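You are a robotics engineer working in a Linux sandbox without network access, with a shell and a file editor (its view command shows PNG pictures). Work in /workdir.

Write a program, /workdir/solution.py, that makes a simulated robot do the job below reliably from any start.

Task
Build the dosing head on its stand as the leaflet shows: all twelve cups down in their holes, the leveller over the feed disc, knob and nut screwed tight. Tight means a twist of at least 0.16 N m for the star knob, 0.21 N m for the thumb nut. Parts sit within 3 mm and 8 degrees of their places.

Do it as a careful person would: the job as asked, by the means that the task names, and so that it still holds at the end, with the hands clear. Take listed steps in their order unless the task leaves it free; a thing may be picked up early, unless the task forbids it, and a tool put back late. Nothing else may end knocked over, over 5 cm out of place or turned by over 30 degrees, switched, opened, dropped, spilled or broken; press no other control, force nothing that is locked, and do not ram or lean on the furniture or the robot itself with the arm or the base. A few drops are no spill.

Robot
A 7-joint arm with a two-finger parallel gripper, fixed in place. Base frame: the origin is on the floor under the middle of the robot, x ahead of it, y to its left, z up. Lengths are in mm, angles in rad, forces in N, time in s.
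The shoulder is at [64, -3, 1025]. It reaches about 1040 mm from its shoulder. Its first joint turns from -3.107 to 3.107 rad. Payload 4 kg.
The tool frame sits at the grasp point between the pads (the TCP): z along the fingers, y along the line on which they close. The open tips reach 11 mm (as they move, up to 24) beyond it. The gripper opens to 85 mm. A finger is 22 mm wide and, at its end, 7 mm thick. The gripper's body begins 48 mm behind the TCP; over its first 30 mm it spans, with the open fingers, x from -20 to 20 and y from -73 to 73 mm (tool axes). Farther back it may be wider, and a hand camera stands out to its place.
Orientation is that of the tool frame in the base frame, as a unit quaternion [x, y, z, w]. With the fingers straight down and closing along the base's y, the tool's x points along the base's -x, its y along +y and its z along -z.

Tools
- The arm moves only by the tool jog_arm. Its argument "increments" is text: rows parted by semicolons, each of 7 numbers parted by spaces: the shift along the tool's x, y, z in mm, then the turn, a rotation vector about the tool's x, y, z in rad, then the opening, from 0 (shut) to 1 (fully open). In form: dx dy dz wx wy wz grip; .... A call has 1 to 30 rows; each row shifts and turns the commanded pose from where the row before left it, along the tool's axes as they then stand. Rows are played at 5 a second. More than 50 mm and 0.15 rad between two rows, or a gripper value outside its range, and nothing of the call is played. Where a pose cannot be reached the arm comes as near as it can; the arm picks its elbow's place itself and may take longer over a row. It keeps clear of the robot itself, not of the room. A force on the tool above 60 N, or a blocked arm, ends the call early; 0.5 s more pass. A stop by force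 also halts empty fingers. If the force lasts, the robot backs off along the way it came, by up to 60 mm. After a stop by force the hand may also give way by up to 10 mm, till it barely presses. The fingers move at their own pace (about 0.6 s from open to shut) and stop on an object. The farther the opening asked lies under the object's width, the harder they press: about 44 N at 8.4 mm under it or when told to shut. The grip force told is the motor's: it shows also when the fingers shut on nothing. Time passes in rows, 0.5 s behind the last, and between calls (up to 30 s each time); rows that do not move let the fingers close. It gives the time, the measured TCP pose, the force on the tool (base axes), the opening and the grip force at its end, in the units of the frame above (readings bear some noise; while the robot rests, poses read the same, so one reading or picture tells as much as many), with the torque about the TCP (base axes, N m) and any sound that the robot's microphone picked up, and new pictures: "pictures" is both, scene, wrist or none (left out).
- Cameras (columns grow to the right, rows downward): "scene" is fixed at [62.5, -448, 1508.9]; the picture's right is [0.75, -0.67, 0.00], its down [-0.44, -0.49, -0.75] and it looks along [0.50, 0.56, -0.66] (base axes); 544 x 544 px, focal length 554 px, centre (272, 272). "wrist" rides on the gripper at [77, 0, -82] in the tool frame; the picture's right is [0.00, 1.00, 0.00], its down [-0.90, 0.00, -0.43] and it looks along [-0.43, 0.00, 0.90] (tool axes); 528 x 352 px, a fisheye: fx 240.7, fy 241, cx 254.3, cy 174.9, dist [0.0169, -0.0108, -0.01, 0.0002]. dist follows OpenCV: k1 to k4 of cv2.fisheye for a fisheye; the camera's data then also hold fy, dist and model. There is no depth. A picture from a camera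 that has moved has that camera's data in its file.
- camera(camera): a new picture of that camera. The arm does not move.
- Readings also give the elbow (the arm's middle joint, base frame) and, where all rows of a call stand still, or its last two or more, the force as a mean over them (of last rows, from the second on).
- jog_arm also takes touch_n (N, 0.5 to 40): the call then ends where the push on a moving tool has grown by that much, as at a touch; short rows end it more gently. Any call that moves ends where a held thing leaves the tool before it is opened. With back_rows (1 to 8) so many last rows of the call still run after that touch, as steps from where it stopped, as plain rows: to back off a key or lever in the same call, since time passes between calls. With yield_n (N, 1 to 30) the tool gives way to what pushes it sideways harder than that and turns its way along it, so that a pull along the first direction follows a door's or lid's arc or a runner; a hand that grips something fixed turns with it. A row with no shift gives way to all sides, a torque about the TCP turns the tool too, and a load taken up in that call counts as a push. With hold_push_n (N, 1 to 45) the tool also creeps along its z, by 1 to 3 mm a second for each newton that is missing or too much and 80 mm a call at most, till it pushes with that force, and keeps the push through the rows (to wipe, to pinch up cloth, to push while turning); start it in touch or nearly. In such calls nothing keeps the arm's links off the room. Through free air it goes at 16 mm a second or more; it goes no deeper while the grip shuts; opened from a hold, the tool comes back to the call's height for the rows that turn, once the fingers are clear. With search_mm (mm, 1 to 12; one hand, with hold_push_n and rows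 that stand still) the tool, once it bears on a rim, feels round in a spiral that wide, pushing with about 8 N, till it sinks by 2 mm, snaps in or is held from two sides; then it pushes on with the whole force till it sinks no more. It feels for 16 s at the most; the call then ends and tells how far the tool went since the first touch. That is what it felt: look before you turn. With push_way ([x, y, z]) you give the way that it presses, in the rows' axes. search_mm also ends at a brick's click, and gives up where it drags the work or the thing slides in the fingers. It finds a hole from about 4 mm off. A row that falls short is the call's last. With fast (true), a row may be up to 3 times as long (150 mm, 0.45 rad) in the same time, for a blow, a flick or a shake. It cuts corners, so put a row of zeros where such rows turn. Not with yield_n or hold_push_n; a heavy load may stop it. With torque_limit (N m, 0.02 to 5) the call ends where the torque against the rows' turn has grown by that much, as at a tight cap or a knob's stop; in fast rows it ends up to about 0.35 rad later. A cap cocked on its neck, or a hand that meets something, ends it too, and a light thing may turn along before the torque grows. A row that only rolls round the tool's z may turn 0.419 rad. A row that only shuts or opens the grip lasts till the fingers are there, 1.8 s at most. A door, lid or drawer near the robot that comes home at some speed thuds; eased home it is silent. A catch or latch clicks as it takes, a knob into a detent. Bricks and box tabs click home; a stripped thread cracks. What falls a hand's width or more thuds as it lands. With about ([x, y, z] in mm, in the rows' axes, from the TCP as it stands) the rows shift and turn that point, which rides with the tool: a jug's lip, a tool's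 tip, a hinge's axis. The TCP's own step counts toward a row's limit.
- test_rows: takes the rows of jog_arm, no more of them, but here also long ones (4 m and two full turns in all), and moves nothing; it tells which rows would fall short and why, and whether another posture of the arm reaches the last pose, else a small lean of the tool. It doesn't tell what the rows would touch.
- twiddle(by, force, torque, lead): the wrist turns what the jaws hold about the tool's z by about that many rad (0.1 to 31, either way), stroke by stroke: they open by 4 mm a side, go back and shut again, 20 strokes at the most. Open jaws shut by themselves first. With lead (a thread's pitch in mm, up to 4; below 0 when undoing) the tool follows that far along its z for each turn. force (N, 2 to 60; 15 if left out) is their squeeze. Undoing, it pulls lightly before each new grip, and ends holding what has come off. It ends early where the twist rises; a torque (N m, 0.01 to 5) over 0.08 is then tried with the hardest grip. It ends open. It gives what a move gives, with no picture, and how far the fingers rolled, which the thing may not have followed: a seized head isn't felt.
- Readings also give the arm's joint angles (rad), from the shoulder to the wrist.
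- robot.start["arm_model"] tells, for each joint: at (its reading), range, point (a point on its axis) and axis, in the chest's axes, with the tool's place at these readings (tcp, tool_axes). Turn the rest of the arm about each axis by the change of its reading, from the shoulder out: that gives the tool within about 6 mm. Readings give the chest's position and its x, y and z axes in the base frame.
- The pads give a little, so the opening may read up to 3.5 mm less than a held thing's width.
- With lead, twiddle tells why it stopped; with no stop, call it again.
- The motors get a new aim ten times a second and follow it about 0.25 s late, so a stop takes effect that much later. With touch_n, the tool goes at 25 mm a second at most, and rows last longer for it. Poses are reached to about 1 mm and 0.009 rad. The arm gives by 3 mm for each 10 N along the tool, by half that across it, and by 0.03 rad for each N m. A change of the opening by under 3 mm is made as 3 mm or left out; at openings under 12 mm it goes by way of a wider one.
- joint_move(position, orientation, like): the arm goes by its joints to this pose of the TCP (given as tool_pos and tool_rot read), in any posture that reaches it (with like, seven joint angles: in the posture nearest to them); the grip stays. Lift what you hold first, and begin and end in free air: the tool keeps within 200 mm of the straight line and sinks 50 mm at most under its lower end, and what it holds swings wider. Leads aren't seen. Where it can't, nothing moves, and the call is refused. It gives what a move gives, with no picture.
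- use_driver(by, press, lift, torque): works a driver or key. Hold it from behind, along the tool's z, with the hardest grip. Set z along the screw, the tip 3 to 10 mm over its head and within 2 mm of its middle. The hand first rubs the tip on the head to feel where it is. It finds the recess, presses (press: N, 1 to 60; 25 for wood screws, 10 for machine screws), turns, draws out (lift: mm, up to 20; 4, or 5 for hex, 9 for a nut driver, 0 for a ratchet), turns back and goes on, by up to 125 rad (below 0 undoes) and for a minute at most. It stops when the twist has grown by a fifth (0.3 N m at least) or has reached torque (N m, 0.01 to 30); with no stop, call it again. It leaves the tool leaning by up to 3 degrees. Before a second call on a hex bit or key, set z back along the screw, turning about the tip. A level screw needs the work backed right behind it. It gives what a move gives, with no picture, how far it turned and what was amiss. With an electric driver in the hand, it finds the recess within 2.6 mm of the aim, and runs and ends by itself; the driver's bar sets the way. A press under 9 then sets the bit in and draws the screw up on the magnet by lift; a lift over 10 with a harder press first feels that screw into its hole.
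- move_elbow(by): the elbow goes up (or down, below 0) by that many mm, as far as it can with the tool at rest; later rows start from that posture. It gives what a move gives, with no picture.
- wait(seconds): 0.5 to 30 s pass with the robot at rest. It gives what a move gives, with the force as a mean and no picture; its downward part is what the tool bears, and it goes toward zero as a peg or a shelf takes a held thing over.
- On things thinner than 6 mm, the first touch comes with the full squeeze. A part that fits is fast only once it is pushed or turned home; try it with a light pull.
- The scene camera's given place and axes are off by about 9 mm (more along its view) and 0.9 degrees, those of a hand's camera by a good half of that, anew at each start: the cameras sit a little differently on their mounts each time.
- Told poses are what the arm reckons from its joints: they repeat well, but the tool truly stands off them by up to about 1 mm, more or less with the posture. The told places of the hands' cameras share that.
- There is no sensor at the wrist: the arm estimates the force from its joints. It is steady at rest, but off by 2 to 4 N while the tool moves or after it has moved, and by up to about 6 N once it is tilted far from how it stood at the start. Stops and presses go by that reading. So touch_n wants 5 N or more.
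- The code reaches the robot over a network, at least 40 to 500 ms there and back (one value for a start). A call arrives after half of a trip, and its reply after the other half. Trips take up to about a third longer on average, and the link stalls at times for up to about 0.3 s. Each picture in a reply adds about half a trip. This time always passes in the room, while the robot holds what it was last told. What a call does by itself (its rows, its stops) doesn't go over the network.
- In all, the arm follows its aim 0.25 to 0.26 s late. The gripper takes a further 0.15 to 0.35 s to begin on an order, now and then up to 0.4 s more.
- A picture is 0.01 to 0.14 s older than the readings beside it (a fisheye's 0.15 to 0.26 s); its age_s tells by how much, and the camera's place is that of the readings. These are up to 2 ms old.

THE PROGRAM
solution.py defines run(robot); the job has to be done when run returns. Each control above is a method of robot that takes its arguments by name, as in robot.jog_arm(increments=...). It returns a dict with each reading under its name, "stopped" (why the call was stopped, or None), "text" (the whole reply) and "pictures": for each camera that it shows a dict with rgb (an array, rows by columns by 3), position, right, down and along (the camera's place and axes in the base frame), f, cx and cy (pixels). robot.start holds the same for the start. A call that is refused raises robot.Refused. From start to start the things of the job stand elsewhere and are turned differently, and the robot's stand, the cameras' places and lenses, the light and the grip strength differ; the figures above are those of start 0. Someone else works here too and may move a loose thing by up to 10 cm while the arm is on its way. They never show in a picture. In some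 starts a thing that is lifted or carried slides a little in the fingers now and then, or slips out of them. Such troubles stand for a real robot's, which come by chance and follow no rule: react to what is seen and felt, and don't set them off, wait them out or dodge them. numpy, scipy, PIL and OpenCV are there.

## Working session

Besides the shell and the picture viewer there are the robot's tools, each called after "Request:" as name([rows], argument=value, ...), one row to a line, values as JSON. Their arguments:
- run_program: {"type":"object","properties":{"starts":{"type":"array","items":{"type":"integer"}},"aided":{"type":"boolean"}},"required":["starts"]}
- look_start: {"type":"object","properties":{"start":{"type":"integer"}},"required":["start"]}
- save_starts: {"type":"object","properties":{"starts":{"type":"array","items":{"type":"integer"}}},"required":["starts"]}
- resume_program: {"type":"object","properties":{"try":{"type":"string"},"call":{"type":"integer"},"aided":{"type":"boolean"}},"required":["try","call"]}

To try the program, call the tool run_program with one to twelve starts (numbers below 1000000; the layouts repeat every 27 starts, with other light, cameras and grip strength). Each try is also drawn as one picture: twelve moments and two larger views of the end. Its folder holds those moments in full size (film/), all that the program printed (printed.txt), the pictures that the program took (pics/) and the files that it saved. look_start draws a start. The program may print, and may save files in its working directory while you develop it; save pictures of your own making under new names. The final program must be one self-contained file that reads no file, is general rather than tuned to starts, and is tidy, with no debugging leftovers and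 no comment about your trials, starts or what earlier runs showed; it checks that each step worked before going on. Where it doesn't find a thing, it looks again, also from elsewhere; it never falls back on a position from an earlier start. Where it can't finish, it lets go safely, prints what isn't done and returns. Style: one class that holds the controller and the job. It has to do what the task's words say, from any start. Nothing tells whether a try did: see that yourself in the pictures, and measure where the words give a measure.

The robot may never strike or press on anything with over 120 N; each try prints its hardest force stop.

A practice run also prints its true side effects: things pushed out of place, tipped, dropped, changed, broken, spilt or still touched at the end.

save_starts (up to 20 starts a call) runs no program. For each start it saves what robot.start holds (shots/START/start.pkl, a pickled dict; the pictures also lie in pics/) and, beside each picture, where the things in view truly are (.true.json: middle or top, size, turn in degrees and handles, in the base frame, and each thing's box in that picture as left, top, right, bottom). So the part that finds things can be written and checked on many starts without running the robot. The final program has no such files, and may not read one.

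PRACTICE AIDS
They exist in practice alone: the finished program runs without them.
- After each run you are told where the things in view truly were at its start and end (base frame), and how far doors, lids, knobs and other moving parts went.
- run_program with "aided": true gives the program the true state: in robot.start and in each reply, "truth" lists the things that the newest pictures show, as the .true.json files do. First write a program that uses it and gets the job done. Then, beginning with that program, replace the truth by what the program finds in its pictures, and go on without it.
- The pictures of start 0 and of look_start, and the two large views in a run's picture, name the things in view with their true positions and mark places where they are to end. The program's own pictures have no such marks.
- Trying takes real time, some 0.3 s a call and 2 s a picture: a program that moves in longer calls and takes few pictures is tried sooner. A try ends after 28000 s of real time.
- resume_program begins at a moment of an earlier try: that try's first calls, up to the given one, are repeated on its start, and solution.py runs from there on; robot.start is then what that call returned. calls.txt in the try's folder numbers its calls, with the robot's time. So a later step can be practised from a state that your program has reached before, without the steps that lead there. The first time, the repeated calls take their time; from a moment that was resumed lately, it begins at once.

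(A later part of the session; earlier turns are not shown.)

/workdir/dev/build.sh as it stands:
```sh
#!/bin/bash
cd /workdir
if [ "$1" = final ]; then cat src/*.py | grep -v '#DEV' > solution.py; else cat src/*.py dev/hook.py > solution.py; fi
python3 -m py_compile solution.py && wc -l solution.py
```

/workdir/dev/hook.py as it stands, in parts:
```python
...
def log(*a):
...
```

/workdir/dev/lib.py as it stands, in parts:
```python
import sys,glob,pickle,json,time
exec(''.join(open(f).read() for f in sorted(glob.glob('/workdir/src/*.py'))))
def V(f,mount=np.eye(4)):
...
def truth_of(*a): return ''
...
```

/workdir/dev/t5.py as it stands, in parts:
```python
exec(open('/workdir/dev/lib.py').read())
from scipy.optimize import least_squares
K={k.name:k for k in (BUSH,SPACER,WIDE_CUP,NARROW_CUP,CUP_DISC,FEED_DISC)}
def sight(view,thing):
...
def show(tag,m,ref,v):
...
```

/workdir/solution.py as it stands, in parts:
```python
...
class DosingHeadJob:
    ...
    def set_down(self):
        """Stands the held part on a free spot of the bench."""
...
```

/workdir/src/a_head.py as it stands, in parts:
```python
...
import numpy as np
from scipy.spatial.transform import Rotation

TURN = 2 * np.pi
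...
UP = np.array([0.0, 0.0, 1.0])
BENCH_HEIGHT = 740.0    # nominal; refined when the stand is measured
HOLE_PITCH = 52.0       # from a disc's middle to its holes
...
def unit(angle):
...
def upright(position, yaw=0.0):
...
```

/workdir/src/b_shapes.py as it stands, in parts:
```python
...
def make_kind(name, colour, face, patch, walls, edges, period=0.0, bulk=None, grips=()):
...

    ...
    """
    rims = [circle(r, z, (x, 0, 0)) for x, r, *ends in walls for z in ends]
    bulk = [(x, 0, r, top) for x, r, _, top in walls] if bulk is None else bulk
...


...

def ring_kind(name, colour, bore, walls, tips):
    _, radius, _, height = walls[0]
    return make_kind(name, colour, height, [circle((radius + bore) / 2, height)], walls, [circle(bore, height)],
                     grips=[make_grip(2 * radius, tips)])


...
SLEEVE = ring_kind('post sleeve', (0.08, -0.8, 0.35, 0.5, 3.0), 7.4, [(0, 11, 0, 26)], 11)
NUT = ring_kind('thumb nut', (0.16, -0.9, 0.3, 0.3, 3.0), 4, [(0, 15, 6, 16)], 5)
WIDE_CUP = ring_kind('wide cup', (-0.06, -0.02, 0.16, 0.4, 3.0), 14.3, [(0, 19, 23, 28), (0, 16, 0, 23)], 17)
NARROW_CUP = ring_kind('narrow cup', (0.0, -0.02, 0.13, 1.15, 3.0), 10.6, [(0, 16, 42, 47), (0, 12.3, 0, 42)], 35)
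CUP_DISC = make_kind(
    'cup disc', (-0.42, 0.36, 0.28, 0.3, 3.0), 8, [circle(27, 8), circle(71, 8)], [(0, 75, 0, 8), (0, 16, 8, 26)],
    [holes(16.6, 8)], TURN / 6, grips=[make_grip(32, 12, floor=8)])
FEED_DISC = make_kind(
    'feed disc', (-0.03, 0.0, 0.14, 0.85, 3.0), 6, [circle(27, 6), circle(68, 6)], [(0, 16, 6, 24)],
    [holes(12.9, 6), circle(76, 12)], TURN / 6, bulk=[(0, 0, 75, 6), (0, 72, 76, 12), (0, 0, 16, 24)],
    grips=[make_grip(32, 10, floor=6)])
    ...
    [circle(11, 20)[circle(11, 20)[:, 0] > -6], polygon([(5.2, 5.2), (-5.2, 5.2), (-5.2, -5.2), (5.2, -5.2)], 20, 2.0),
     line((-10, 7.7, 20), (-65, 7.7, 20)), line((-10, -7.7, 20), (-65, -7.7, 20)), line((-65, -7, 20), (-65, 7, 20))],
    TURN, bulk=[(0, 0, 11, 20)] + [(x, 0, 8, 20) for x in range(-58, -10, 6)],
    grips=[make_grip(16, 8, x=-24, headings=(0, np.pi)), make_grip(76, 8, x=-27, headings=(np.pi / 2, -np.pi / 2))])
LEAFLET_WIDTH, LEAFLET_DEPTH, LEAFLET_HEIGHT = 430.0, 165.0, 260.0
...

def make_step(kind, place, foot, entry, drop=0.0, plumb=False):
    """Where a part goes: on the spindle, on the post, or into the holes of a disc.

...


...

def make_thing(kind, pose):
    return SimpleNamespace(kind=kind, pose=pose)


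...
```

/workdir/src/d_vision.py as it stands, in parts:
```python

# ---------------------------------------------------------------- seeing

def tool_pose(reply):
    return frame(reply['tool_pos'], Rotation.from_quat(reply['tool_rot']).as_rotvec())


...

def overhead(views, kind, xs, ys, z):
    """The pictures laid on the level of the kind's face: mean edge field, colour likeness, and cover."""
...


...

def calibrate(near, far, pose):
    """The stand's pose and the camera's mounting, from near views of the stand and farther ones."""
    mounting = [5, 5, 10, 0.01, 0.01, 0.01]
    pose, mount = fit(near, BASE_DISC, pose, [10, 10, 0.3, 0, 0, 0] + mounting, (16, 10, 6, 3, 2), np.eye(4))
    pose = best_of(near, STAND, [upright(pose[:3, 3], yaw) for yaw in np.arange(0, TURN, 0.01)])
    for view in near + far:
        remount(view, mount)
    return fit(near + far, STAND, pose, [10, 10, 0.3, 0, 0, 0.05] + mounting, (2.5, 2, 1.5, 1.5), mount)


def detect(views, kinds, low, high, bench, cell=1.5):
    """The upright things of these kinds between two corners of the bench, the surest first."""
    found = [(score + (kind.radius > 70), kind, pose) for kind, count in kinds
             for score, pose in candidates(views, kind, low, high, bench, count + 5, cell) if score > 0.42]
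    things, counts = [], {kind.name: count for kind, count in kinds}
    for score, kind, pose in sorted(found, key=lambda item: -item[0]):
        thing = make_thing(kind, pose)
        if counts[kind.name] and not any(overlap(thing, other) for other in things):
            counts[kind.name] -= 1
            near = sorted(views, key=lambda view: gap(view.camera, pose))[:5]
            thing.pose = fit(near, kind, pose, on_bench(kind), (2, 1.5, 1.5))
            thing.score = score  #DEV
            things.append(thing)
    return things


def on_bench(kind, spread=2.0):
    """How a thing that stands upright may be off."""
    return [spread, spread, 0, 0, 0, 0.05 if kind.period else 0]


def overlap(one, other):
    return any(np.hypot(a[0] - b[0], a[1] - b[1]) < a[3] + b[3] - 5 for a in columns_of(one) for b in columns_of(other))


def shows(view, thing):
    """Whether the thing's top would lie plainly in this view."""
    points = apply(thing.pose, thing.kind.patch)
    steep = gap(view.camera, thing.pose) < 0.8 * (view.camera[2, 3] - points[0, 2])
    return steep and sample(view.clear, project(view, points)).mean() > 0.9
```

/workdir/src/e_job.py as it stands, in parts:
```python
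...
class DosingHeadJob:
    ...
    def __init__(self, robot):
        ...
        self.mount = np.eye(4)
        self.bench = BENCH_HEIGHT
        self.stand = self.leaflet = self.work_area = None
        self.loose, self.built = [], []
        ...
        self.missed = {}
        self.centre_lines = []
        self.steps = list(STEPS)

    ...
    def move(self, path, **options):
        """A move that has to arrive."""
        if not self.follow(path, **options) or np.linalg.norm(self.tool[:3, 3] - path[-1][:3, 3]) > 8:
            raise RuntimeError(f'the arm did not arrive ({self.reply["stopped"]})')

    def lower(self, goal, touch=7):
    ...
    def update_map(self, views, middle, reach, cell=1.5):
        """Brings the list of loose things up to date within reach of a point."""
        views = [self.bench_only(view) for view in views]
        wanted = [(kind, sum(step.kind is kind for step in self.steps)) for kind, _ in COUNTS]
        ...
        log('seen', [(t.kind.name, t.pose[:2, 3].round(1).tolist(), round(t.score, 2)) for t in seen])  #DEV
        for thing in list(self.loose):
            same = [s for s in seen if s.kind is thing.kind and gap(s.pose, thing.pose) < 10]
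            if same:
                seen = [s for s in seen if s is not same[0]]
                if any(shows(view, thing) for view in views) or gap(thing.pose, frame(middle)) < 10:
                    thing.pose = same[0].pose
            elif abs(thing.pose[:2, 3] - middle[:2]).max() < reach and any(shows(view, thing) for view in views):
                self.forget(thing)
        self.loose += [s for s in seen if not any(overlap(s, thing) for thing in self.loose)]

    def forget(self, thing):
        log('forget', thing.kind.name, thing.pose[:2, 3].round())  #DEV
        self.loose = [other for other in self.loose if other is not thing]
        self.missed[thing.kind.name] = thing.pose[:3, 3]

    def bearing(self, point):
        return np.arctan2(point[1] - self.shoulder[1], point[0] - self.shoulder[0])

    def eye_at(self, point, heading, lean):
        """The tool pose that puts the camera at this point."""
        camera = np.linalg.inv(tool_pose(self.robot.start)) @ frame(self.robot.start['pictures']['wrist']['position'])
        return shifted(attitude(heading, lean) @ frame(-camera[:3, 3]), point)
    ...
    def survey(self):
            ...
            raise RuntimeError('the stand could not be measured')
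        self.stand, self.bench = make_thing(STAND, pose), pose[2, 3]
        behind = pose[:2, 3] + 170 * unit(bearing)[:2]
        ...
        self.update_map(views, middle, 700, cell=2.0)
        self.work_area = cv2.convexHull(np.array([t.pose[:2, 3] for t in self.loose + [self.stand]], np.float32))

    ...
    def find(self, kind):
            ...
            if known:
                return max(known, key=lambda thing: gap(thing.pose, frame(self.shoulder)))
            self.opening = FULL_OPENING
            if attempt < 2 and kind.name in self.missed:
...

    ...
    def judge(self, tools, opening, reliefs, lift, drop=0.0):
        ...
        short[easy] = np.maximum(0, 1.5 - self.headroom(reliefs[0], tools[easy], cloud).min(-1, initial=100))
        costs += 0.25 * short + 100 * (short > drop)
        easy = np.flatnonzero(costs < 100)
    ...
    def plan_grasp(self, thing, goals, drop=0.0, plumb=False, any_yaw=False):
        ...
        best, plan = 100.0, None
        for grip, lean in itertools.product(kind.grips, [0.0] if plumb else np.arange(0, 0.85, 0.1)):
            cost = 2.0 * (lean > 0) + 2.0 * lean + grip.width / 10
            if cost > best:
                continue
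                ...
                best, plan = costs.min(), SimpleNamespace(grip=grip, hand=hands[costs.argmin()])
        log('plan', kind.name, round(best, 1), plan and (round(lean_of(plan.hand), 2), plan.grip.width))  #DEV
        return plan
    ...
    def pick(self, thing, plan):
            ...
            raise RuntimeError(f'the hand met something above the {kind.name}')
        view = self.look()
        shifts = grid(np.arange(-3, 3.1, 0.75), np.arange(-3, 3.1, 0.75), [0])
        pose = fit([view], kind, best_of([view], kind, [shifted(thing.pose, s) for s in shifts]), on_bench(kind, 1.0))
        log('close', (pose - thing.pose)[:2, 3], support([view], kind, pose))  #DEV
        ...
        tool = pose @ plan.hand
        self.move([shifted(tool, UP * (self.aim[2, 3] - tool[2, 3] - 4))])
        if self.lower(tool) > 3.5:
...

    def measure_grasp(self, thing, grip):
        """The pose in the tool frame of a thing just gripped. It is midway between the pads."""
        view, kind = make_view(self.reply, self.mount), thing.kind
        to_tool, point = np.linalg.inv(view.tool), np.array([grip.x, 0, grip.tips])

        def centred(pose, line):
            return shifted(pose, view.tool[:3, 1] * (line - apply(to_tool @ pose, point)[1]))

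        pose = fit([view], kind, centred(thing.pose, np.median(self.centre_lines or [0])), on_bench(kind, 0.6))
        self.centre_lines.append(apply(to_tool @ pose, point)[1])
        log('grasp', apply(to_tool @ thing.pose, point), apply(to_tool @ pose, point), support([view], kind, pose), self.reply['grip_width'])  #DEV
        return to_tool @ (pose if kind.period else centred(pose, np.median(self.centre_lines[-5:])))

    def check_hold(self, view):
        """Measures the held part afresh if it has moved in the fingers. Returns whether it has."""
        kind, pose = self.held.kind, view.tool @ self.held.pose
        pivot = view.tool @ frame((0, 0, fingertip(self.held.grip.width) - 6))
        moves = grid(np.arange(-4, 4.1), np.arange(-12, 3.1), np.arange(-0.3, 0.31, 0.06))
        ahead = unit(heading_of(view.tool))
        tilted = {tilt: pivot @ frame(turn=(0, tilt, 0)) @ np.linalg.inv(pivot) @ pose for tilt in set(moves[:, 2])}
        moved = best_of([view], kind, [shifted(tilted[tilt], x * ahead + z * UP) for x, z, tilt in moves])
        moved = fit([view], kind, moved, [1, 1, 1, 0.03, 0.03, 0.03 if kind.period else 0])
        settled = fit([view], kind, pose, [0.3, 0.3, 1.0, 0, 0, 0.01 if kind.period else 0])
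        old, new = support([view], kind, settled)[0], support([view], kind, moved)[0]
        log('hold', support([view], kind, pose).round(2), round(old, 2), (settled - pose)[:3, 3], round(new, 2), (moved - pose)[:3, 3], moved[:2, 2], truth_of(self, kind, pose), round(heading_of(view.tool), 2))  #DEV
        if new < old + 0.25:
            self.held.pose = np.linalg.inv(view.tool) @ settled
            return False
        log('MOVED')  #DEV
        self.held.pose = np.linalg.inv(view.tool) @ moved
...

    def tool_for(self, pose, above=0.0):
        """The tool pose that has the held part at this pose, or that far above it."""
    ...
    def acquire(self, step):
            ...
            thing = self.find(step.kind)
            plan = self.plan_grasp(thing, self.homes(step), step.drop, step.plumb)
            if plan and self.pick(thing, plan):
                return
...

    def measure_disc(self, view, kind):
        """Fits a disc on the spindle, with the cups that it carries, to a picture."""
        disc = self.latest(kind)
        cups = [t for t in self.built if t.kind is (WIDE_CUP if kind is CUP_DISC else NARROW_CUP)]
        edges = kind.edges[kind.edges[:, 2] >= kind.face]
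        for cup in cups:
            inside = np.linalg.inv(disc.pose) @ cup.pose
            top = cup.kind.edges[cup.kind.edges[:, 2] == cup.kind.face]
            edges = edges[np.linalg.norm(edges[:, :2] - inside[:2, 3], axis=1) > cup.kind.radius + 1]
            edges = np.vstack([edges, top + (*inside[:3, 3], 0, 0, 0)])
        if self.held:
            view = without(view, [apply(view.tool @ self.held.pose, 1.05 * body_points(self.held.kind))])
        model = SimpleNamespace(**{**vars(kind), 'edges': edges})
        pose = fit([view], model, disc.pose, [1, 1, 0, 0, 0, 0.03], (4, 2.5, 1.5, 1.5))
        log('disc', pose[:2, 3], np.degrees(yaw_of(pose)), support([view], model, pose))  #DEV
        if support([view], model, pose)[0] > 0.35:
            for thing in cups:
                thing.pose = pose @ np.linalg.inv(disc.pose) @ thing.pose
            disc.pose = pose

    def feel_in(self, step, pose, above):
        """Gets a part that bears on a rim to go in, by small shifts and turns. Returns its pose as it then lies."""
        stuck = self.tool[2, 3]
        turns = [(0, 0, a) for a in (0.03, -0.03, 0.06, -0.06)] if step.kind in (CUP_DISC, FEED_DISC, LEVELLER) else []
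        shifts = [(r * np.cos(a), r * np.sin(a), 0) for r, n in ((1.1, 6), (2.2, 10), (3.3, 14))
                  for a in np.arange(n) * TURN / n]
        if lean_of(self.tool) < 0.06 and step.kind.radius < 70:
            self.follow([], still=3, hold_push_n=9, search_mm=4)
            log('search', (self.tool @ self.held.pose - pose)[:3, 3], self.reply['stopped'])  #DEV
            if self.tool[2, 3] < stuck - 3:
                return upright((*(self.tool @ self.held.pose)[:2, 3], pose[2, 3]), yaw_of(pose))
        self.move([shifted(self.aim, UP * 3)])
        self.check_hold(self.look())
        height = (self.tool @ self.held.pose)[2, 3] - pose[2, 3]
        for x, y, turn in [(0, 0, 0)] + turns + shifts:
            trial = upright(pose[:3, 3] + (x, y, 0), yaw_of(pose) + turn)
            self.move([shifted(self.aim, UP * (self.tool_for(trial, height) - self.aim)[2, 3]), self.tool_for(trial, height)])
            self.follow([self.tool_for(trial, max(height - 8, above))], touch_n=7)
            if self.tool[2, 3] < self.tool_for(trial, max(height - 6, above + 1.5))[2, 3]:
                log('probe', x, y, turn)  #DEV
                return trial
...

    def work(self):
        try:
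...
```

```bash
cd /workdir && cp -r src v/src_014 && cat > dev/ed.py <<'E'
def sub(f,a,b):
    s=open(f).read(); assert s.count(a)==1,(f,a,s.count(a)); open(f,'w').write(s.replace(a,b))
def between(f,a,b,new):
    s=open(f).read(); assert s.count(a)==1,(f,a,s.count(a)); i=s.index(a); j=s.index(b,i+1); open(f,'w').write(s[:i]+new+s[j:])
A,B,C,D,J=('/workdir/src/'+n for n in ('a_head.py','b_shapes.py','c_hand.py','d_vision.py','e_job.py'))
E
python3 - <<'E'
exec(open('/workdir/dev/ed.py').read())
sub(A,"from scipy.spatial","from scipy.optimize import least_squares\nfrom scipy.spatial")
sub(A,"BENCH_HEIGHT = 740.0    # nominal; refined when the stand is measured","BENCH = 740.0           # height of the bench's top")
sub(B,"for x, r, *ends in walls for z in ends]","for x, r, foot, top in walls for z in (foot, top)[top - foot < 4:]]")
sub(B,"def ring_kind(name, colour, bore, walls, tips):","def ring_kind(name, colour, bore, walls, *tips):")
sub(B,"grips=[make_grip(2 * radius, tips)])","grips=[make_grip(2 * radius, z) for z in tips])")
sub(B,"4, [(0, 15, 6, 16)], 5)","3.9, [(0, 14.6, 7.5, 16)], 5)")
sub(B,"14.3, [(0, 19, 23, 28), (0, 16, 0, 23)], 17)","13.7, [(0, 19, 26.5, 27.5), (0, 16, 0, 26.5)], 17, 23)")
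sub(B,"10.6, [(0, 16, 42, 47), (0, 12.3, 0, 42)], 35)","10.6, [(0, 16, 45, 47), (0, 12.3, 0, 45)], 35, 42)")
sub(B,"[(0, 75, 0, 8), (0, 16, 8, 26)],","[(0, 75, 0, 8), (0, 15.6, 8, 26)],")
sub(B,'''[(0, 16, 6, 24)],
    [holes(12.9, 6), circle(76, 12)], TURN / 6, bulk=[(0, 0, 75, 6), (0, 72, 76, 12), (0, 0, 16, 24)],''','''[(0, 15.6, 6, 24)],
    [holes(12.9, 6), circle(75, 16)], TURN / 6, bulk=[(0, 0, 75, 6), (0, 71, 75, 16), (0, 0, 16, 24)],''')
sub(B,"line((-10, 7.7, 20), (-65, 7.7, 20)), line((-10, -7.7, 20), (-65, -7.7, 20)), line((-65, -7, 20), (-65, 7, 20))","line((-10, 7.8, 20), (-66, 7.8, 20)), line((-10, -7.8, 20), (-66, -7.8, 20)), line((-66, -7, 20), (-66, 7, 20))")
sub(B,"make_grip(76, 8, x=-27,","make_grip(77, 8, x=-27.5,")
sub(B,'''def make_thing(kind, pose):
    return SimpleNamespace(kind=kind, pose=pose)''','''def make_thing(kind, pose, score=1.0):
    return SimpleNamespace(kind=kind, pose=pose, score=score)


def top_of(kind):
    """The kind as it shows once it is fitted: its top face alone."""
    return SimpleNamespace(**{**vars(kind), 'edges': kind.edges[kind.edges[:, 2] >= kind.face]})''')
between(D,'def calibrate(','def detect(','''def calibrate(near, far, pose):
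    """The stand's pose and, roughly, the camera's mounting, from near views of the stand and farther ones."""
    pose, mount = fit(near, BASE_DISC, pose, [10, 10, 0, 0, 0, 0, *MOUNT_SPREAD], (16, 10, 6, 3, 2), np.eye(4))
    pose = best_of(near, STAND, [upright(pose[:3, 3], yaw) for yaw in np.arange(0, TURN, 0.01)])
    for view in near + far:
        remount(view, mount)
    return fit(near + far, STAND, pose, [10, 10, 0, 0, 0, 0.05, *MOUNT_SPREAD], (2.5, 2, 1.5, 1.5), mount)


def sight(views, things):
    """Each clear sight of a thing on the bench, as the camera's ray to the middle of its top face."""
    sightings = []
    for view, thing in itertools.product(views, things):
        if thing.kind is not LEVELLER and thing.pose[2, 3] == BENCH and shows(view, thing):
            pose = fit([view], thing.kind, thing.pose, upright_spread(thing.kind), (2.5, 1.5, 1.5))
            if support([view], thing.kind, pose)[0] > 0.55:
                ray = apply(np.linalg.inv(view.camera) @ pose, UP * thing.kind.face)
                sightings.append(SimpleNamespace(told=view.told, ray=ray, thing=thing))
    return sightings


def refine_mount(sightings):
    """The camera's mounting under which all sightings of each thing agree best."""
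    told, rays = np.array([s.told for s in sightings]), np.array([s.ray for s in sightings])
    heights = np.array([BENCH + s.thing.kind.face for s in sightings])
    noise = 0.2 + np.linalg.norm(rays, axis=1) / 600
    shares = np.array([[one.thing is other.thing for one in sightings] for other in sightings]) / noise ** 2
    shares /= shares.sum(1, keepdims=True)

    def errors(change):
        cameras = told @ frame(*(change * MOUNT_SPREAD).reshape(2, 3))
        ways = np.einsum('nij,nj->ni', cameras[:, :3, :3], rays)
        points = cameras[:, :2, 3] + ways[:, :2] * ((heights - cameras[:, 2, 3]) / ways[:, 2])[:, None]
        return np.concatenate([((points - shares @ points) / noise[:, None]).ravel(), change])

    return frame(*(least_squares(errors, np.zeros(6), loss='soft_l1').x * MOUNT_SPREAD).reshape(2, 3))


''')
sub(D,'''# ---------------------------------------------------------------- seeing
''','''# ---------------------------------------------------------------- seeing

MOUNT_SPREAD = (5, 5, 10, 0.01, 0.01, 0.01)     # how far the wrist camera may be off its told pose

''')
sub(D,"        thing = make_thing(kind, pose)\n","        thing = make_thing(kind, pose, score)\n")
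sub(D,"            thing.score = score  #DEV\n","")
for f in (D,J):
    s=open(f).read().replace('on_bench(','upright_spread('); open(f,'w').write(s)
s=open(J).read().replace("        self.bench = BENCH_HEIGHT\n","").replace("self.stand, self.bench = make_thing(STAND, pose), pose[2, 3]","self.stand = make_thing(STAND, pose)").replace('self.bench_only','self.BENCH_ONLY').replace('self.bench','BENCH').replace('self.BENCH_ONLY','self.bench_only'); open(J,'w').write(s)
sub(J,"        self.centre_lines = []\n","        self.sightings, self.axes = [], []\n")
sub(J,'''        if not self.follow(path, **options) or np.linalg.norm(self.tool[:3, 3] - path[-1][:3, 3]) > 8:
            raise RuntimeError(f'the arm did not arrive ({self.reply["stopped"]})')
''','''        for rest, allowed in ((path, 3), (path[-1:], 8)):
            if not self.follow(rest, **options):
                break
            if np.linalg.norm(self.tool[:3, 3] - path[-1][:3, 3]) < allowed:
                return
        raise RuntimeError(f'the arm did not arrive ({self.reply["stopped"]})')
''')
between(J,'        for thing in list(self.loose):','    def forget(','''        for thing in list(self.loose):
            same = [s for s in seen if s.kind is thing.kind and gap(s.pose, thing.pose) < 10]
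            showing = [view for view in views if shows(view, thing)]
            if same:
                seen = [s for s in seen if s is not same[0]]
                if showing or gap(thing.pose, frame(middle)) < 10:
                    thing.pose, thing.score = same[0].pose, max(thing.score, same[0].score)
            elif showing and abs(thing.pose[:2, 3] - middle[:2]).max() < reach:
                if max(locate(view, thing.kind, thing.pose)[1] for view in showing) < 0.45:
                    self.forget(thing)
        self.loose += [s for s in seen if not any(overlap(s, thing) for thing in self.loose)]

    def learn_mount(self, views, things):
        """Refines the camera's mounting by what these views show of these things."""
        self.sightings += sight(views, things)
        if len(self.sightings) > 20:
            self.mount = refine_mount(self.sightings)
            for view in views:
                remount(view, self.mount)

''')
sub(D,'def overhead(','''def locate(view, kind, pose):
    """The pose of an upright thing that is known to within a few mm, and how well the picture bears it out."""
    shifts = grid(np.arange(-3, 3.1, 0.75), np.arange(-3, 3.1, 0.75), [0])
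    pose = fit([view], kind, best_of([view], kind, [shifted(pose, shift) for shift in shifts]), upright_spread(kind, 1.0))
    return pose, support([view], kind, pose)[0]


def overhead(''')
sub(J,'''        self.work_area = cv2''','''        self.learn_mount(views, self.loose)
        self.stand.pose = fit(near, STAND, pose, upright_spread(STAND) [:5] + [0.01])
        log('mount', len(self.sightings), self.mount[:3, 3], self.stand.pose[:2, 3])  #DEV
        self.work_area = cv2'''.replace(') [:5]',')[:5]'))
sub(J,'''                return max(known, key=lambda thing: gap(thing.pose, frame(self.shoulder)))
''','''                known = sorted(known, key=lambda thing: -thing.score)[:sum(step.kind is kind for step in self.steps)]
                return max(known, key=lambda thing: (thing.pose[2, 3], gap(thing.pose, frame(self.shoulder))))
''')
sub(J,'''        for grip, lean in itertools.product(kind.grips, [0.0] if plumb else np.arange(0, 0.85, 0.1)):
            cost = 2.0 * (lean > 0) + 2.0 * lean + grip.width / 10
''','''        for (rank, grip), lean in itertools.product(enumerate(kind.grips), [0.0] if plumb else np.arange(0, 0.85, 0.1)):
            cost = 2.0 * (lean > 0) + 2.0 * lean + 10 * rank
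''')
sub(J,"plan.grip.width))  #DEV","plan.grip.width, plan.grip.tips))  #DEV")
between(J,'''        view = self.look()
        shifts = grid''','''        self.move([shifted(tool, UP * (self.aim''','''        close = self.look()
        thing.pose, sure = locate(close, kind, thing.pose)
        if sure < 0.3:
            self.forget(thing)
            return False
        self.learn_mount([view, close], [thing])
        thing.pose = locate(close, kind, thing.pose)[0]
        log('close', (thing.pose @ plan.hand - tool)[:2, 3], round(sure, 2), self.mount[:3, 3])  #DEV
        tool = thing.pose @ plan.hand
''')
between(J,'    def measure_grasp(','    def tool_for(','''    def measure_grasp(self, thing, grip):
        """The pose in the tool frame of a thing just gripped. It is midway between the pads."""
        view, kind = make_view(self.reply, self.mount), thing.kind
        to_tool = np.linalg.inv(view.tool)

        def centred(pose):
            return shifted(pose, -view.tool[:3, 1] * apply(to_tool @ pose, np.array([grip.x, 0, grip.tips]))[1])

        pose = fit([view], kind, centred(thing.pose), upright_spread(kind, 0.6))
        log('grasp', *[apply(to_tool @ p, np.array([grip.x, 0, grip.tips])) for p in (thing.pose, pose)], support([view], kind, pose), self.reply['grip_width'])  #DEV
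        return to_tool @ centred(pose)

    def check_hold(self, view):
        """Measures the held part afresh, as it may slide in the fingers. Returns whether it has moved much."""
        kind, pose = self.held.kind, view.tool @ self.held.pose
        slides = np.arange(-14, 4.1, 0.5)
        scores = support([view], kind, [shifted(pose, UP * slide) for slide in slides]) - 0.01 * abs(slides)
        slid = fit([view], kind, shifted(pose, UP * slides[scores.argmax()]), [0.1, 0.1, 0.7, 0, 0, 0.01 * bool(kind.period)])
        pivot = view.tool @ frame((0, 0, fingertip(self.held.grip.width) - 6))
        tilted = [pivot @ frame(turn=(0, tilt, 0)) @ np.linalg.inv(pivot) @ pose for tilt in np.arange(-0.3, 0.31, 0.06)]
        shifts = grid(np.arange(-4, 4.1), np.arange(-12, 3.1)) @ [unit(heading_of(view.tool)), UP]
        moved = best_of([view], kind, [shifted(start, shift) for start in tilted for shift in shifts])
        moved = fit([view], kind, moved, [1, 1, 1, 0.03, 0.03, 0.03 * bool(kind.period)])
        plain, free = support([view], kind, slid)[0], support([view], kind, moved)[0]
        log('hold', support([view], kind, pose).round(2), round(plain, 2), (slid - pose)[:3, 3], round(free, 2), (moved - pose)[:3, 3], moved[:2, 2], truth_of(self, kind, slid), round(heading_of(view.tool), 2), 'MOVED' * int(free > plain + 0.25))  #DEV
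        self.held.pose = np.linalg.inv(view.tool) @ (moved if free > plain + 0.25 else slid)
        return free > plain + 0.25 or abs(slid - pose)[2, 3] > 4

''')
between(J,'    def measure_disc(','    def work(','''    def measure_disc(self, view, kind):
        """Fits a disc on the spindle, with the cups that it carries, to a picture. This also tells the spindle's axis."""
        disc, model = self.latest(kind), top_of(kind)
        cups = [t for t in self.built if t.kind is (WIDE_CUP if kind is CUP_DISC else NARROW_CUP)]
        for cup in cups:
            centre = (np.linalg.inv(disc.pose) @ cup.pose)[:3, 3]
            free = np.linalg.norm(model.edges[:, :2] - centre[:2], axis=1) > cup.kind.radius + 1
            model.edges = np.vstack([model.edges[free], top_of(cup.kind).edges + (*centre, 0, 0, 0)])
        if self.held:
            view = without(view, [apply(view.tool @ self.held.pose, 1.05 * body_points(self.held.kind))])
        pose = fit([view], model, disc.pose, [1, 1, 0, 0, 0, 0.03], (4, 2.5, 1.5, 1.5))
        log('disc', pose[:2, 3], np.degrees(yaw_of(pose)).round(1), support([view], model, pose))  #DEV
        if support([view], model, pose)[0] > 0.45:
            for thing in cups:
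                thing.pose = pose @ np.linalg.inv(disc.pose) @ thing.pose
            disc.pose = pose
            self.axes.append(pose[:2, 3])
            self.stand.pose[:2, 3] = np.mean(self.axes, axis=0)

    def line_up(self, step):
        """Carries the held part to just over its place. Returns its pose when home, and how far above that to let go."""
        ahead = step.entry - step.foot
        for _ in range(3):
            home, above = self.plan_release(self.homes(step), step.drop)
            self.travel(self.tool_for(home))
            self.lower(self.tool_for(home, ahead + 12))
            view = self.look()
            if not self.check_hold(view):
                break
        if step.place not in ('spindle', 'post'):
            self.measure_disc(view, step.place)
            home = upright(min(self.homes(step), key=lambda hole: gap(hole, home))[:3, 3], yaw_of(home))
        for height in (6, 3.5):
            self.move([self.tool_for(home, ahead + height)])
        log('entry', (self.tool @ self.held.pose - home)[:3, 3])  #DEV
        return home, above

    def height_over(self, pose):
        return (self.tool @ self.held.pose - pose)[2, 3]

    def feel_in(self, step, home, above):
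        """Gets a part that bears on a rim to go in, by small shifts and turns. Returns the pose at which it did."""
        stuck = self.tool[2, 3]
        if lean_of(self.tool) < 0.06 and step.kind.radius < 70 and step.place in ('spindle', 'post'):
            self.follow([], still=3, hold_push_n=9, search_mm=4)
            shift = (self.tool @ self.held.pose - home)[:3, 3] * (1, 1, 0)
            log('search', shift, self.height_over(home), self.reply['stopped'])  #DEV
            if self.tool[2, 3] < stuck - 3:
                return shifted(home, shift * min(1, 1.5 / np.linalg.norm(shift)))
        self.move([shifted(self.aim, UP * 3)])
        self.check_hold(self.look())
        height = self.height_over(home)
        turns = [(0, 0, turn) for turn in (0.03, -0.03, 0.06, -0.06) if step.kind in (CUP_DISC, FEED_DISC, LEVELLER)]
        shifts = [radius * unit(angle) for radius, count in ((1.1, 6), (2.2, 10), (3.3, 14))
                  for angle in np.arange(count) * TURN / count]
        for x, y, turn in [(0, 0, 0)] + turns + shifts:
            trial = upright(home[:3, 3] + (x, y, 0), yaw_of(home) + turn)
            self.move([shifted(self.aim, UP * (self.tool_for(trial, height) - self.aim)[2, 3]), self.tool_for(trial, height)])
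            self.follow([self.tool_for(trial, max(height - 9, above))], touch_n=7)
            if self.height_over(home) < max(height - 6.5, self.deep_enough(step, above)):
                log('probe', round(x, 1), round(y, 1), turn)  #DEV
                return trial
        raise RuntimeError(f'the {step.kind.name} does not go in')

    @staticmethod
    def deep_enough(step, above):
        """The height over its home under which a part has gone in as far as it can be brought."""
        return max(above + 3, step.inside)

    def insert(self, step):
        """Carries the held part to its place and lowers it in. Returns its pose when home."""
        home, above = self.line_up(step)
        pose = home
        for _ in range(4):
            self.lower(self.tool_for(pose, above))
            if self.deep_enough(step, above) < self.height_over(home) < step.entry - step.foot - 4:
                self.lower(self.tool_for(pose, above), touch=13)
            log('lowered', round(self.height_over(home), 1), round(above, 1))  #DEV
            if self.height_over(home) < self.deep_enough(step, above):
                return home
            pose = self.feel_in(step, pose, above)
        raise RuntimeError(f'the {step.kind.name} does not go home')

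    def tighten(self):
        """Screws the held part down until the twist rises, and once more to be sure."""
        kind, self.held = self.held.kind, None
        stops = 0
        for _ in range(10):
            self.take(self.robot.twiddle(by=25, force=15, torque=self.TWIST, lead=self.THREAD_PITCH))
            self.opening = min(self.reply['grip_width'], FULL_OPENING)
            stops = stops + 1 if 'twist' in (self.reply['stopped'] or '') else 0
            log('twiddle', self.reply['tool_pos'], self.reply.get('fingers rolled'), self.reply['stopped'])  #DEV
            if stops == 2:
                return
            if 'nothing' in (self.reply['stopped'] or ''):
                break
        raise RuntimeError(f'the {kind.name} does not come tight')

    def standing_proud(self, view, thing):
        """How far a fitted part is above its place, going by its top face; None if it does not show."""
        kind = thing.kind
        moves = grid((-1, 0, 1), (-1, 0, 1), np.arange(-3, 30.1), np.arange(0, kind.period, 0.1) if kind is KNOB else [0])
        poses = [shifted(thing.pose @ upright((0, 0, 0), move[3]), move[:3]) for move in moves]
        scores = support([view], top_of(kind), poses) - 0.03 * abs(moves[:, :2]).sum(1)
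        best, seated = scores.argmax(), scores[moves[:, 2] < 2.5].max()
        log('proud', moves[best], scores[best].round(2), seated.round(2), truth_of(self, kind, thing.pose))  #DEV
        if scores[best] < 0.3:
            return None
        return 0.0 if seated > scores[best] - 0.08 else moves[best, 2]

    def install(self, step):
        if not self.held:
            self.acquire(step)
        thing, grip = make_thing(step.kind, self.insert(step)), self.held.grip
        if step.kind in (KNOB, NUT):
            self.tighten()
        else:
            self.let_go()
        tips = self.aim[2, 3] - fingertip(grip.width) * np.cos(lean_of(self.aim))
        self.move([shifted(self.aim, UP * max(thing.pose[2, 3] + step.kind.height + 22 - tips, 10))])
        view = self.look()
        proud = self.standing_proud(view, thing)
        if proud and step.place not in ('spindle', 'post'):
            self.loose.append(make_thing(step.kind, shifted(thing.pose, UP * proud)))
            raise RuntimeError(f'the {step.kind.name} stands {proud:.0f} mm proud')
        self.built.append(thing)
        self.steps.pop(0)
        if step.kind in (CUP_DISC, FEED_DISC):
            self.measure_disc(view, step.kind)
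        if step.kind is SLEEVE:
            log('sleeve', thing.pose[:2, 3], locate(view, top_of(SLEEVE), thing.pose)[0][:2, 3])  #DEV
            thing.pose = locate(view, top_of(SLEEVE), thing.pose)[0]

''')
sub(J,'''            plan = self.plan_grasp(thing, self.homes(step), step.drop, step.plumb)
''','''            plan = self.plan_grasp(thing, self.homes(step), step.drop, step.plumb) if thing.pose[2, 3] == BENCH else None
''')
between(B,'def make_step(','def make_thing(','''def make_step(kind, place, foot, entry, drop=0.0, inside=0.0, plumb=False):
    """Where a part goes: on the spindle, on the post, or into the holes of a disc.

    foot, entry: height of its underside over the bench when it is home, and when it first meets the work
    drop: how far above home the hand may plan to let it go, to slide down by itself
    inside: how far above home it counts as put in; plumb: it needs an upright hand
    """
    return SimpleNamespace(kind=kind, place=place, foot=foot, entry=entry, drop=drop, inside=inside, plumb=plumb)


STEPS = ([make_step(BUSH, 'spindle', 18, 114, drop=12, inside=20), make_step(CUP_DISC, 'spindle', 34, 114, drop=3)]
         + [make_step(WIDE_CUP, CUP_DISC, 19, 42, drop=13, inside=16)] * 6
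         + [make_step(SPACER, 'spindle', 60, 114, drop=8, inside=12), make_step(FEED_DISC, 'spindle', 72, 114)]
         + [make_step(NARROW_CUP, FEED_DISC, 36, 78, drop=18, inside=26)] * 6
         + [make_step(KNOB, 'spindle', 96, 114, inside=12.5, plumb=True), make_step(SLEEVE, 'post', 58, 122, inside=8),
            make_step(LEVELLER, 'post', 84, 122, plumb=True), make_step(NUT, 'post', 104, 122, inside=12.5, plumb=True)])


''')
sub(J,"        costs += 0.25 * short + 100","        costs += 0.4 * short + 100")
E
grep -n "bench" src/e_job.py | head -30; dev/build.sh
```

```text
8:    TRAVEL_HEIGHT = 136     # over the bench, clear of the stand
155:    # ------------------------------------------------------------ the map of the bench
158:        """A height map of all that is known to stand on the bench, each thing widened by the margin."""
189:    def bench_only(self, view):
204:        views = [self.bench_only(view) for view in views]
246:        """Pictures of all the bench within reach, from two arcs round the robot."""
339:        """Poses on the bench, in easy reach and with room around, where a part can be set down."""
421:        """Takes a thing from the bench. Returns False if it, or what stands round it, is not as expected."""
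495:        """Stands the held part on a free spot of the bench."""
505:            raise RuntimeError(f'the {thing.kind.name} met something above the bench')
1314 solution.py
```

```bash
cd /workdir && python3 - <<'E'
exec(open('/workdir/dev/ed.py').read())
sub(D,"thing.pose[2, 3] == BENCH","on_bench(thing)")
sub(J,"thing.pose[2, 3] == BENCH","on_bench(thing)")
sub(J,"(thing.pose[2, 3], gap(","(not on_bench(thing), gap(")
sub(B,"def top_of(kind):",'''def on_bench(thing):
    return thing.pose[2, 3] < BENCH + 1


def top_of(kind):''')
E
dev/build.sh; python3 -m pyflakes solution.py 2>/dev/null | head
cat > dev/sum.sh <<'E'
#!/bin/bash
# short summary of unusual events in runs
for d in "$@"; do echo "== $d"; grep -E '^(mount|SETB|forget|search|probe|END|  !)|MOVED' $d/log.txt | grep -v 'first touch' | cut -c1-170; done
E
chmod +x dev/sum.sh
```

```text
1318 solution.py
```

Request:
run_program(starts=[4,5,6,7,15,24], aided=true)

```text
start 4: the program ran to its end; ended at 1170 s after 421 calls; force stops 0; side effects: none; picture: runs/015_start4/film.png
truly, at the start (base frame, mm): thrust bush middle [448.0, 439.0, 748.0], turned -29.0 degrees; cup disc middle [684.0, 302.0, 753.0], turned -84.0 degrees; wide cup middle [536.0, 92.0, 754.0], turned 23.0 degrees; wide cup middle [691.0, 485.0, 754.0], turned -143.0 degrees; wide cup middle [601.0, 452.0, 754.0], turned -19.0 degrees; wide cup middle [542.0, 257.0, 754.0], turned -168.0 degrees; wide cup middle [503.0, 368.0, 754.0], turned 58.0 degrees; wide cup middle [606.0, 552.0, 754.0], turned 26.0 degrees; dose spacer middle [532.0, 192.0, 746.0], turned -158.0 degrees; feed disc middle [686.0, -111.0, 752.0], turned -115.0 degrees; narrow cup middle [436.0, -119.0, 763.0], turned 94.0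 degrees; narrow cup middle [515.0, -1.0, 763.0], turned -7.0 degrees; narrow cup middle [783.0, -277.0, 763.0], turned 127.0 degrees; narrow cup middle [534.0, -76.0, 763.0], turned -71.0 degrees; narrow cup middle [475.0, -354.0, 763.0], turned 9.0 degrees; narrow cup middle [537.0, -141.0, 763.0], turned 177.0 degrees
truly, at the end (base frame, mm): cup disc middle [665.0, 110.0, 787.0], turned -90.0 degrees; wide cup middle [691.0, 65.0, 773.0], turned 101.0 degrees; wide cup middle [638.0, 65.0, 773.0], turned 147.0 degrees; wide cup middle [613.0, 110.0, 773.0], turned -29.0 degrees; feed disc middle [665.0, 110.0, 824.0], turned -90.0 degrees; narrow cup middle [717.0, 111.0, 799.0], turned 107.0 degrees; narrow cup middle [640.0, 155.0, 799.0], turned -9.0 degrees; narrow cup middle [691.0, 154.0, 799.0], turned 170.0 degrees; narrow cup middle [691.0, 65.0, 799.0], turned -87.0 degrees; narrow cup middle [613.0, 110.0, 799.0], turned 53.0 degrees; narrow cup middle [639.0, 65.0, 799.0], turned -142.0 degrees; post sleeve middle [665.0, 13.0, 811.0], turned 112.0 degrees; leaf leveller middle [665.0, 40.0, 835.0], turned -91.0 degrees; star knob middle [665.0, 110.0, 848.0], turned 121.0 degrees; thumb nut middle [665.0, 13.0, 854.0], turned 50.0 degrees; dosing head leaflet middle [933.0, 152.0, 873.0], turned -97.0 degrees
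Setback: the fingers met something beside the wide cup.
The dosing head is built.

start 5: the program ran to its end; ended at 1174 s after 412 calls; force stops 0; side effects: none; picture: runs/015_start5/film.png
truly, at the start (base frame, mm): thrust bush middle [387.0, 231.0, 748.0], turned 121.0 degrees; cup disc middle [584.0, 408.0, 753.0], turned -70.0 degrees; wide cup middle [439.0, 675.0, 754.0], turned 83.0 degrees; wide cup middle [446.0, 476.0, 754.0], turned -41.0 degrees; wide cup middle [564.0, 562.0, 754.0], turned -17.0 degrees; wide cup middle [397.0, 403.0, 754.0], turned 25.0 degrees; wide cup middle [465.0, 582.0, 754.0], turned -175.0 degrees; wide cup middle [440.0, 309.0, 754.0], turned -154.0 degrees; dose spacer middle [375.0, 97.0, 746.0], turned -126.0 degrees; feed disc middle [649.0, -23.0, 752.0], turned -105.0 degrees; narrow cup middle [360.0, -189.0, 763.0], turned 55.0 degrees; narrow cup middle [464.0, 52.0, 763.0], turned 65.0 degrees; narrow cup middle [446.0, -168.0, 763.0], turned -81.0 degrees; narrow cup middle [504.0, 154.0, 763.0], turned 150.0 degrees; narrow cup middle [498.0, -95.0, 763.0], turned -9.0 degrees; narrow cup middle [414.0, -12.0, 763.0], turned 127.0 degrees
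truly, at the end (base frame, mm): cup disc middle [615.0, 210.0, 787.0], turned -90.0 degrees; wide cup middle [562.0, 210.0, 773.0], turned 9.0 degrees; wide cup middle [590.0, 254.0, 773.0], turned -132.0 degrees; wide cup middle [589.0, 164.0, 773.0], turned 23.0 degrees; wide cup middle [641.0, 255.0, 773.0], turned -156.0 degrees; feed disc middle [615.0, 210.0, 824.0], turned -90.0 degrees; narrow cup middle [642.0, 165.0, 799.0], turned 60.0 degrees; narrow cup middle [641.0, 256.0, 799.0], turned 97.0 degrees; narrow cup middle [667.0, 209.0, 799.0], turned 2.0 degrees; narrow cup middle [562.0, 209.0, 799.0], turned 167.0 degrees; narrow cup middle [589.0, 164.0, 799.0], turned 31.0 degrees; narrow cup middle [589.0, 254.0, 799.0], turned 78.0 degrees; post sleeve middle [615.0, 113.0, 811.0], turned -44.0 degrees; leaf leveller middle [615.0, 140.0, 835.0], turned -90.0 degrees; star knob middle [615.0, 210.0, 848.0], turned 120.0 degrees; thumb nut middle [615.0, 113.0, 854.0], turned 88.0 degrees
The dosing head is built.

start 6: the program ran to its end; ended at 1285 s after 421 calls; force stops 0; side effects: none; picture: runs/015_start6/film.png
truly, at the start (base frame, mm): thrust bush middle [432.0, 245.0, 748.0], turned -8.0 degrees; cup disc middle [620.0, 387.0, 753.0], turned -108.0 degrees; wide cup middle [433.0, 485.0, 754.0], turned -28.0 degrees; wide cup middle [403.0, 115.0, 754.0], turned 71.0 degrees; wide cup middle [618.0, 528.0, 754.0], turned 51.0 degrees; wide cup middle [376.0, 576.0, 754.0], turned 40.0 degrees; wide cup middle [366.0, 382.0, 754.0], turned -7.0 degrees; wide cup middle [477.0, 607.0, 754.0], turned 69.0 degrees; dose spacer middle [488.0, 246.0, 746.0], turned 91.0 degrees; feed disc middle [654.0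, -68.0, 752.0], turned 180.0 degrees; narrow cup middle [385.0, 32.0, 763.0], turned -13.0 degrees; narrow cup middle [412.0, -244.0, 763.0], turned 4.0 degrees; narrow cup middle [491.0, 102.0, 763.0], turned 47.0 degrees; narrow cup middle [492.0, -233.0, 763.0], turned 69.0 degrees; narrow cup middle [590.0, -233.0, 763.0], turned -138.0 degrees; narrow cup middle [525.0, -41.0, 763.0], turned -159.0 degrees
truly, at the end (base frame, mm): cup disc middle [615.0, 160.0, 787.0], turned -150.0 degrees; wide cup middle [588.0, 115.0, 773.0], turned 15.0 degrees; wide cup middle [563.0, 159.0, 773.0], turned -49.0 degrees; feed disc middle [615.0, 160.0, 824.0], turned -149.0 degrees; narrow cup middle [589.0, 205.0, 799.0], turned 26.0 degrees; narrow cup middle [642.0, 115.0, 799.0], turned 24.0 degrees; narrow cup middle [667.0, 161.0, 799.0], turned 39.0 degrees; narrow cup middle [563.0, 159.0, 799.0], turned -99.0 degrees; narrow cup middle [589.0, 115.0, 799.0], turned -88.0 degrees; post sleeve middle [616.0, 63.0, 811.0], turned 0.0 degrees; leaf leveller middle [615.0, 90.0, 835.0], turned -91.0 degrees; star knob middle [615.0, 160.0, 848.0], turned 59.0 degrees; thumb nut middle [615.0, 63.0, 854.0], turned -120.0 degrees; dosing head leaflet middle [867.0, 123.0, 873.0], turned -89.0 degrees
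The dosing head is built.

start 7: the program ran to its end; ended at 1189 s after 429 calls; force stops 0; side effects: none; picture: runs/015_start7/film.png
truly, at the start (base frame, mm): thrust bush middle [462.0, 506.0, 748.0], turned 103.0 degrees; cup disc middle [732.0, 292.0, 753.0], turned -96.0 degrees; wide cup middle [476.0, 385.0, 754.0], turned 170.0 degrees; wide cup middle [508.0, 160.0, 754.0], turned 73.0 degrees; wide cup middle [441.0, 257.0, 754.0], turned 172.0 degrees; wide cup middle [470.0, 79.0, 754.0], turned 0.0 degrees; wide cup middle [563.0, 485.0, 754.0], turned 18.0 degrees; wide cup middle [544.0, 403.0, 754.0], turned -93.0 degrees; dose spacer middle [549.0, -45.0, 746.0], turned -121.0 degrees; feed disc middle [701.0, -163.0, 752.0], turned -100.0 degrees; narrow cup middle [405.0, 46.0, 763.0], turned -9.0 degrees; narrow cup middle [491.0, -148.0, 763.0], turned 9.0 degrees; narrow cup middle [570.0, -115.0, 763.0], turned 39.0 degrees; narrow cup middle [476.0, -262.0, 763.0], turned 69.0 degrees; narrow cup middle [506.0, 12.0, 763.0], turned 179.0 degrees; narrow cup middle [584.0, -319.0, 763.0], turned 176.0 degrees
truly, at the end (base frame, mm): cup disc middle [665.0, 110.0, 787.0], turned -90.0 degrees; wide cup middle [639.0, 65.0, 773.0], turned 147.0 degrees; wide cup middle [692.0, 66.0, 773.0], turned 90.0 degrees; wide cup middle [612.0, 110.0, 773.0], turned -105.0 degrees; feed disc middle [665.0, 110.0, 824.0], turned -90.0 degrees; narrow cup middle [717.0, 110.0, 799.0], turned 1.0 degrees; narrow cup middle [691.0, 65.0, 799.0], turned 11.0 degrees; narrow cup middle [692.0, 155.0, 799.0], turned 115.0 degrees; narrow cup middle [639.0, 66.0, 799.0], turned 125.0 degrees; narrow cup middle [638.0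, 155.0, 799.0], turned 137.0 degrees; narrow cup middle [613.0, 110.0, 799.0], turned -148.0 degrees; post sleeve middle [665.0, 12.0, 811.0], turned -34.0 degrees; leaf leveller middle [665.0, 40.0, 835.0], turned -90.0 degrees; star knob middle [665.0, 110.0, 848.0], turned -119.0 degrees; thumb nut middle [665.0, 13.0, 854.0], turned -79.0 degrees; dosing head leaflet middle [955.0, 78.0, 873.0], turned -91.0 degrees
The dosing head is built.

start 15: the program ran to its end; ended at 842 s after 449 calls; force stops 0; side effects: doser wide cup is still touched; picture: runs/015_start15/film.png
truly, at the start (base frame, mm): thrust bush middle [561.0, 121.0, 748.0], turned -51.0 degrees; cup disc middle [471.0, 508.0, 753.0], turned -34.0 degrees; wide cup middle [325.0, 429.0, 754.0], turned 148.0 degrees; wide cup middle [485.0, 303.0, 754.0], turned -169.0 degrees; wide cup middle [272.0, 671.0, 754.0], turned -81.0 degrees; wide cup middle [305.0, 315.0, 754.0], turned 16.0 degrees; wide cup middle [437.0, 355.0, 754.0], turned -50.0 degrees; wide cup middle [354.0, 633.0, 754.0], turned 123.0 degrees; dose spacer middle [635.0, 140.0, 746.0], turned 88.0 degrees; feed disc middle [821.0, 157.0, 752.0], turned -61.0 degrees; narrow cup middle [513.0, 218.0, 763.0], turned -89.0 degrees; narrow cup middle [659.0, 83.0, 763.0], turned 64.0 degrees; narrow cup middle [700.0, -91.0, 763.0], turned -90.0 degrees; narrow cup middle [602.0, 37.0, 763.0], turned 17.0 degrees; narrow cup middle [821.0, -51.0, 763.0], turned 41.0 degrees; narrow cup middle [693.0, -17.0, 763.0], turned -125.0 degrees
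truly, at the end (base frame, mm): cup disc middle [604.0, 336.0, 787.0], turned -45.0 degrees; wide cup middle [617.0, 286.0, 773.0], turned 13.0 degrees; wide cup middle [659.0, 321.0, 796.0], turned -8.0 degrees; wide cup middle [553.0, 350.0, 773.0], turned 150.0 degrees; wide cup middle [591.0, 386.0, 773.0], turned 1.0 degrees; wide cup middle [567.0, 300.0, 773.0], turned -29.0 degrees; wide cup middle [641.0, 373.0, 773.0], turned 64.0 degrees; dose spacer middle [635.0, 140.0, 746.0], turned 88.0 degrees; feed disc middle [821.0, 157.0, 752.0], turned -61.0 degrees; narrow cup middle [513.0, 218.0, 763.0], turned -89.0 degrees; narrow cup middle [659.0, 83.0, 763.0], turned 64.0 degrees; narrow cup middle [700.0, -91.0, 763.0], turned -90.0 degrees; narrow cup middle [602.0, 37.0, 763.0], turned 17.0 degrees; narrow cup middle [821.0, -51.0, 763.0], turned 41.0 degrees; narrow cup middle [693.0, -17.0, 763.0], turned -125.0 degrees; post sleeve middle [375.0, 184.0, 753.0], turned -48.0 degrees
Setback: the cup disc slipped out of the fingers.
Setback: the wide cup slipped out of the fingers.
Setback: the wide cup does not go in.
Setback: the wide cup does not go in.
Setback: the wide cup does not go in.
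Stopped: the wide cup does not go in. Not done: wide cup, dose spacer, feed disc, narrow cup, narrow cup, narrow cup, narrow cup, narrow cup, narrow cup, star knob, post sleeve, leveller, thumb nut.

start 24: the program ran to its end; ended at 891 s after 365 calls; force stops 0; side effects: none; picture: runs/015_start24/film.png
truly, at the start (base frame, mm): thrust bush middle [417.0, 581.0, 748.0], turned 112.0 degrees; cup disc middle [496.0, 459.0, 753.0], turned 116.0 degrees; wide cup middle [373.0, 664.0, 754.0], turned 17.0 degrees; wide cup middle [274.0, 417.0, 754.0], turned 108.0 degrees; wide cup middle [465.0, 297.0, 754.0], turned 145.0 degrees; wide cup middle [327.0, 353.0, 754.0], turned 20.0 degrees; wide cup middle [166.0, 598.0, 754.0], turned 112.0 degrees; wide cup middle [226.0, 469.0, 754.0], turned 161.0 degrees; dose spacer middle [378.0, 263.0, 746.0], turned -101.0 degrees; feed disc middle [761.0, 178.0, 752.0], turned -136.0 degrees; narrow cup middle [862.0, 3.0, 763.0], turned 173.0 degrees; narrow cup middle [499.0, 118.0, 763.0], turned 152.0 degrees; narrow cup middle [788.0, 14.0, 763.0], turned -19.0 degrees; narrow cup middle [704.0, -46.0, 763.0], turned 64.0 degrees; narrow cup middle [535.0, 264.0, 763.0], turned -179.0 degrees; narrow cup middle [632.0, 119.0, 763.0], turned -81.0 degrees
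truly, at the end (base frame, mm): cup disc middle [605.0, 336.0, 787.0], turned 75.0 degrees; wide cup middle [568.0, 299.0, 773.0], turned -18.0 degrees; wide cup middle [618.0, 286.0, 773.0], turned 98.0 degrees; wide cup middle [655.0, 321.0, 773.0], turned -46.0 degrees; feed disc middle [604.0, 336.0, 824.0], turned -105.0 degrees; narrow cup middle [654.0, 322.0, 799.0], turned 180.0 degrees; narrow cup middle [618.0, 285.0, 799.0], turned -159.0 degrees; narrow cup middle [642.0, 373.0, 799.0], turned 22.0 degrees; narrow cup middle [568.0, 298.0, 799.0], turned 104.0 degrees; narrow cup middle [591.0, 386.0, 799.0], turned -141.0 degrees; narrow cup middle [555.0, 349.0, 799.0], turned -95.0 degrees; post sleeve middle [674.0, 267.0, 811.0], turned -146.0 degrees; leaf leveller middle [936.0, 252.0, 750.0], turned -76.0 degrees; star knob middle [605.0, 336.0, 848.0], turned 104.0 degrees; thumb nut middle [868.0, 97.0, 748.0], turned 4.0 degrees; dosing head leaflet middle [788.0, 517.0, 873.0], turned -49.0 degrees
Setback: the leveller cannot be gripped where it stands.
Setback: the leveller cannot be gripped where it stands.
Setback: the leveller cannot be gripped where it stands.
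Stopped: the leveller cannot be gripped where it stands. Not done: leveller, thumb nut.
```

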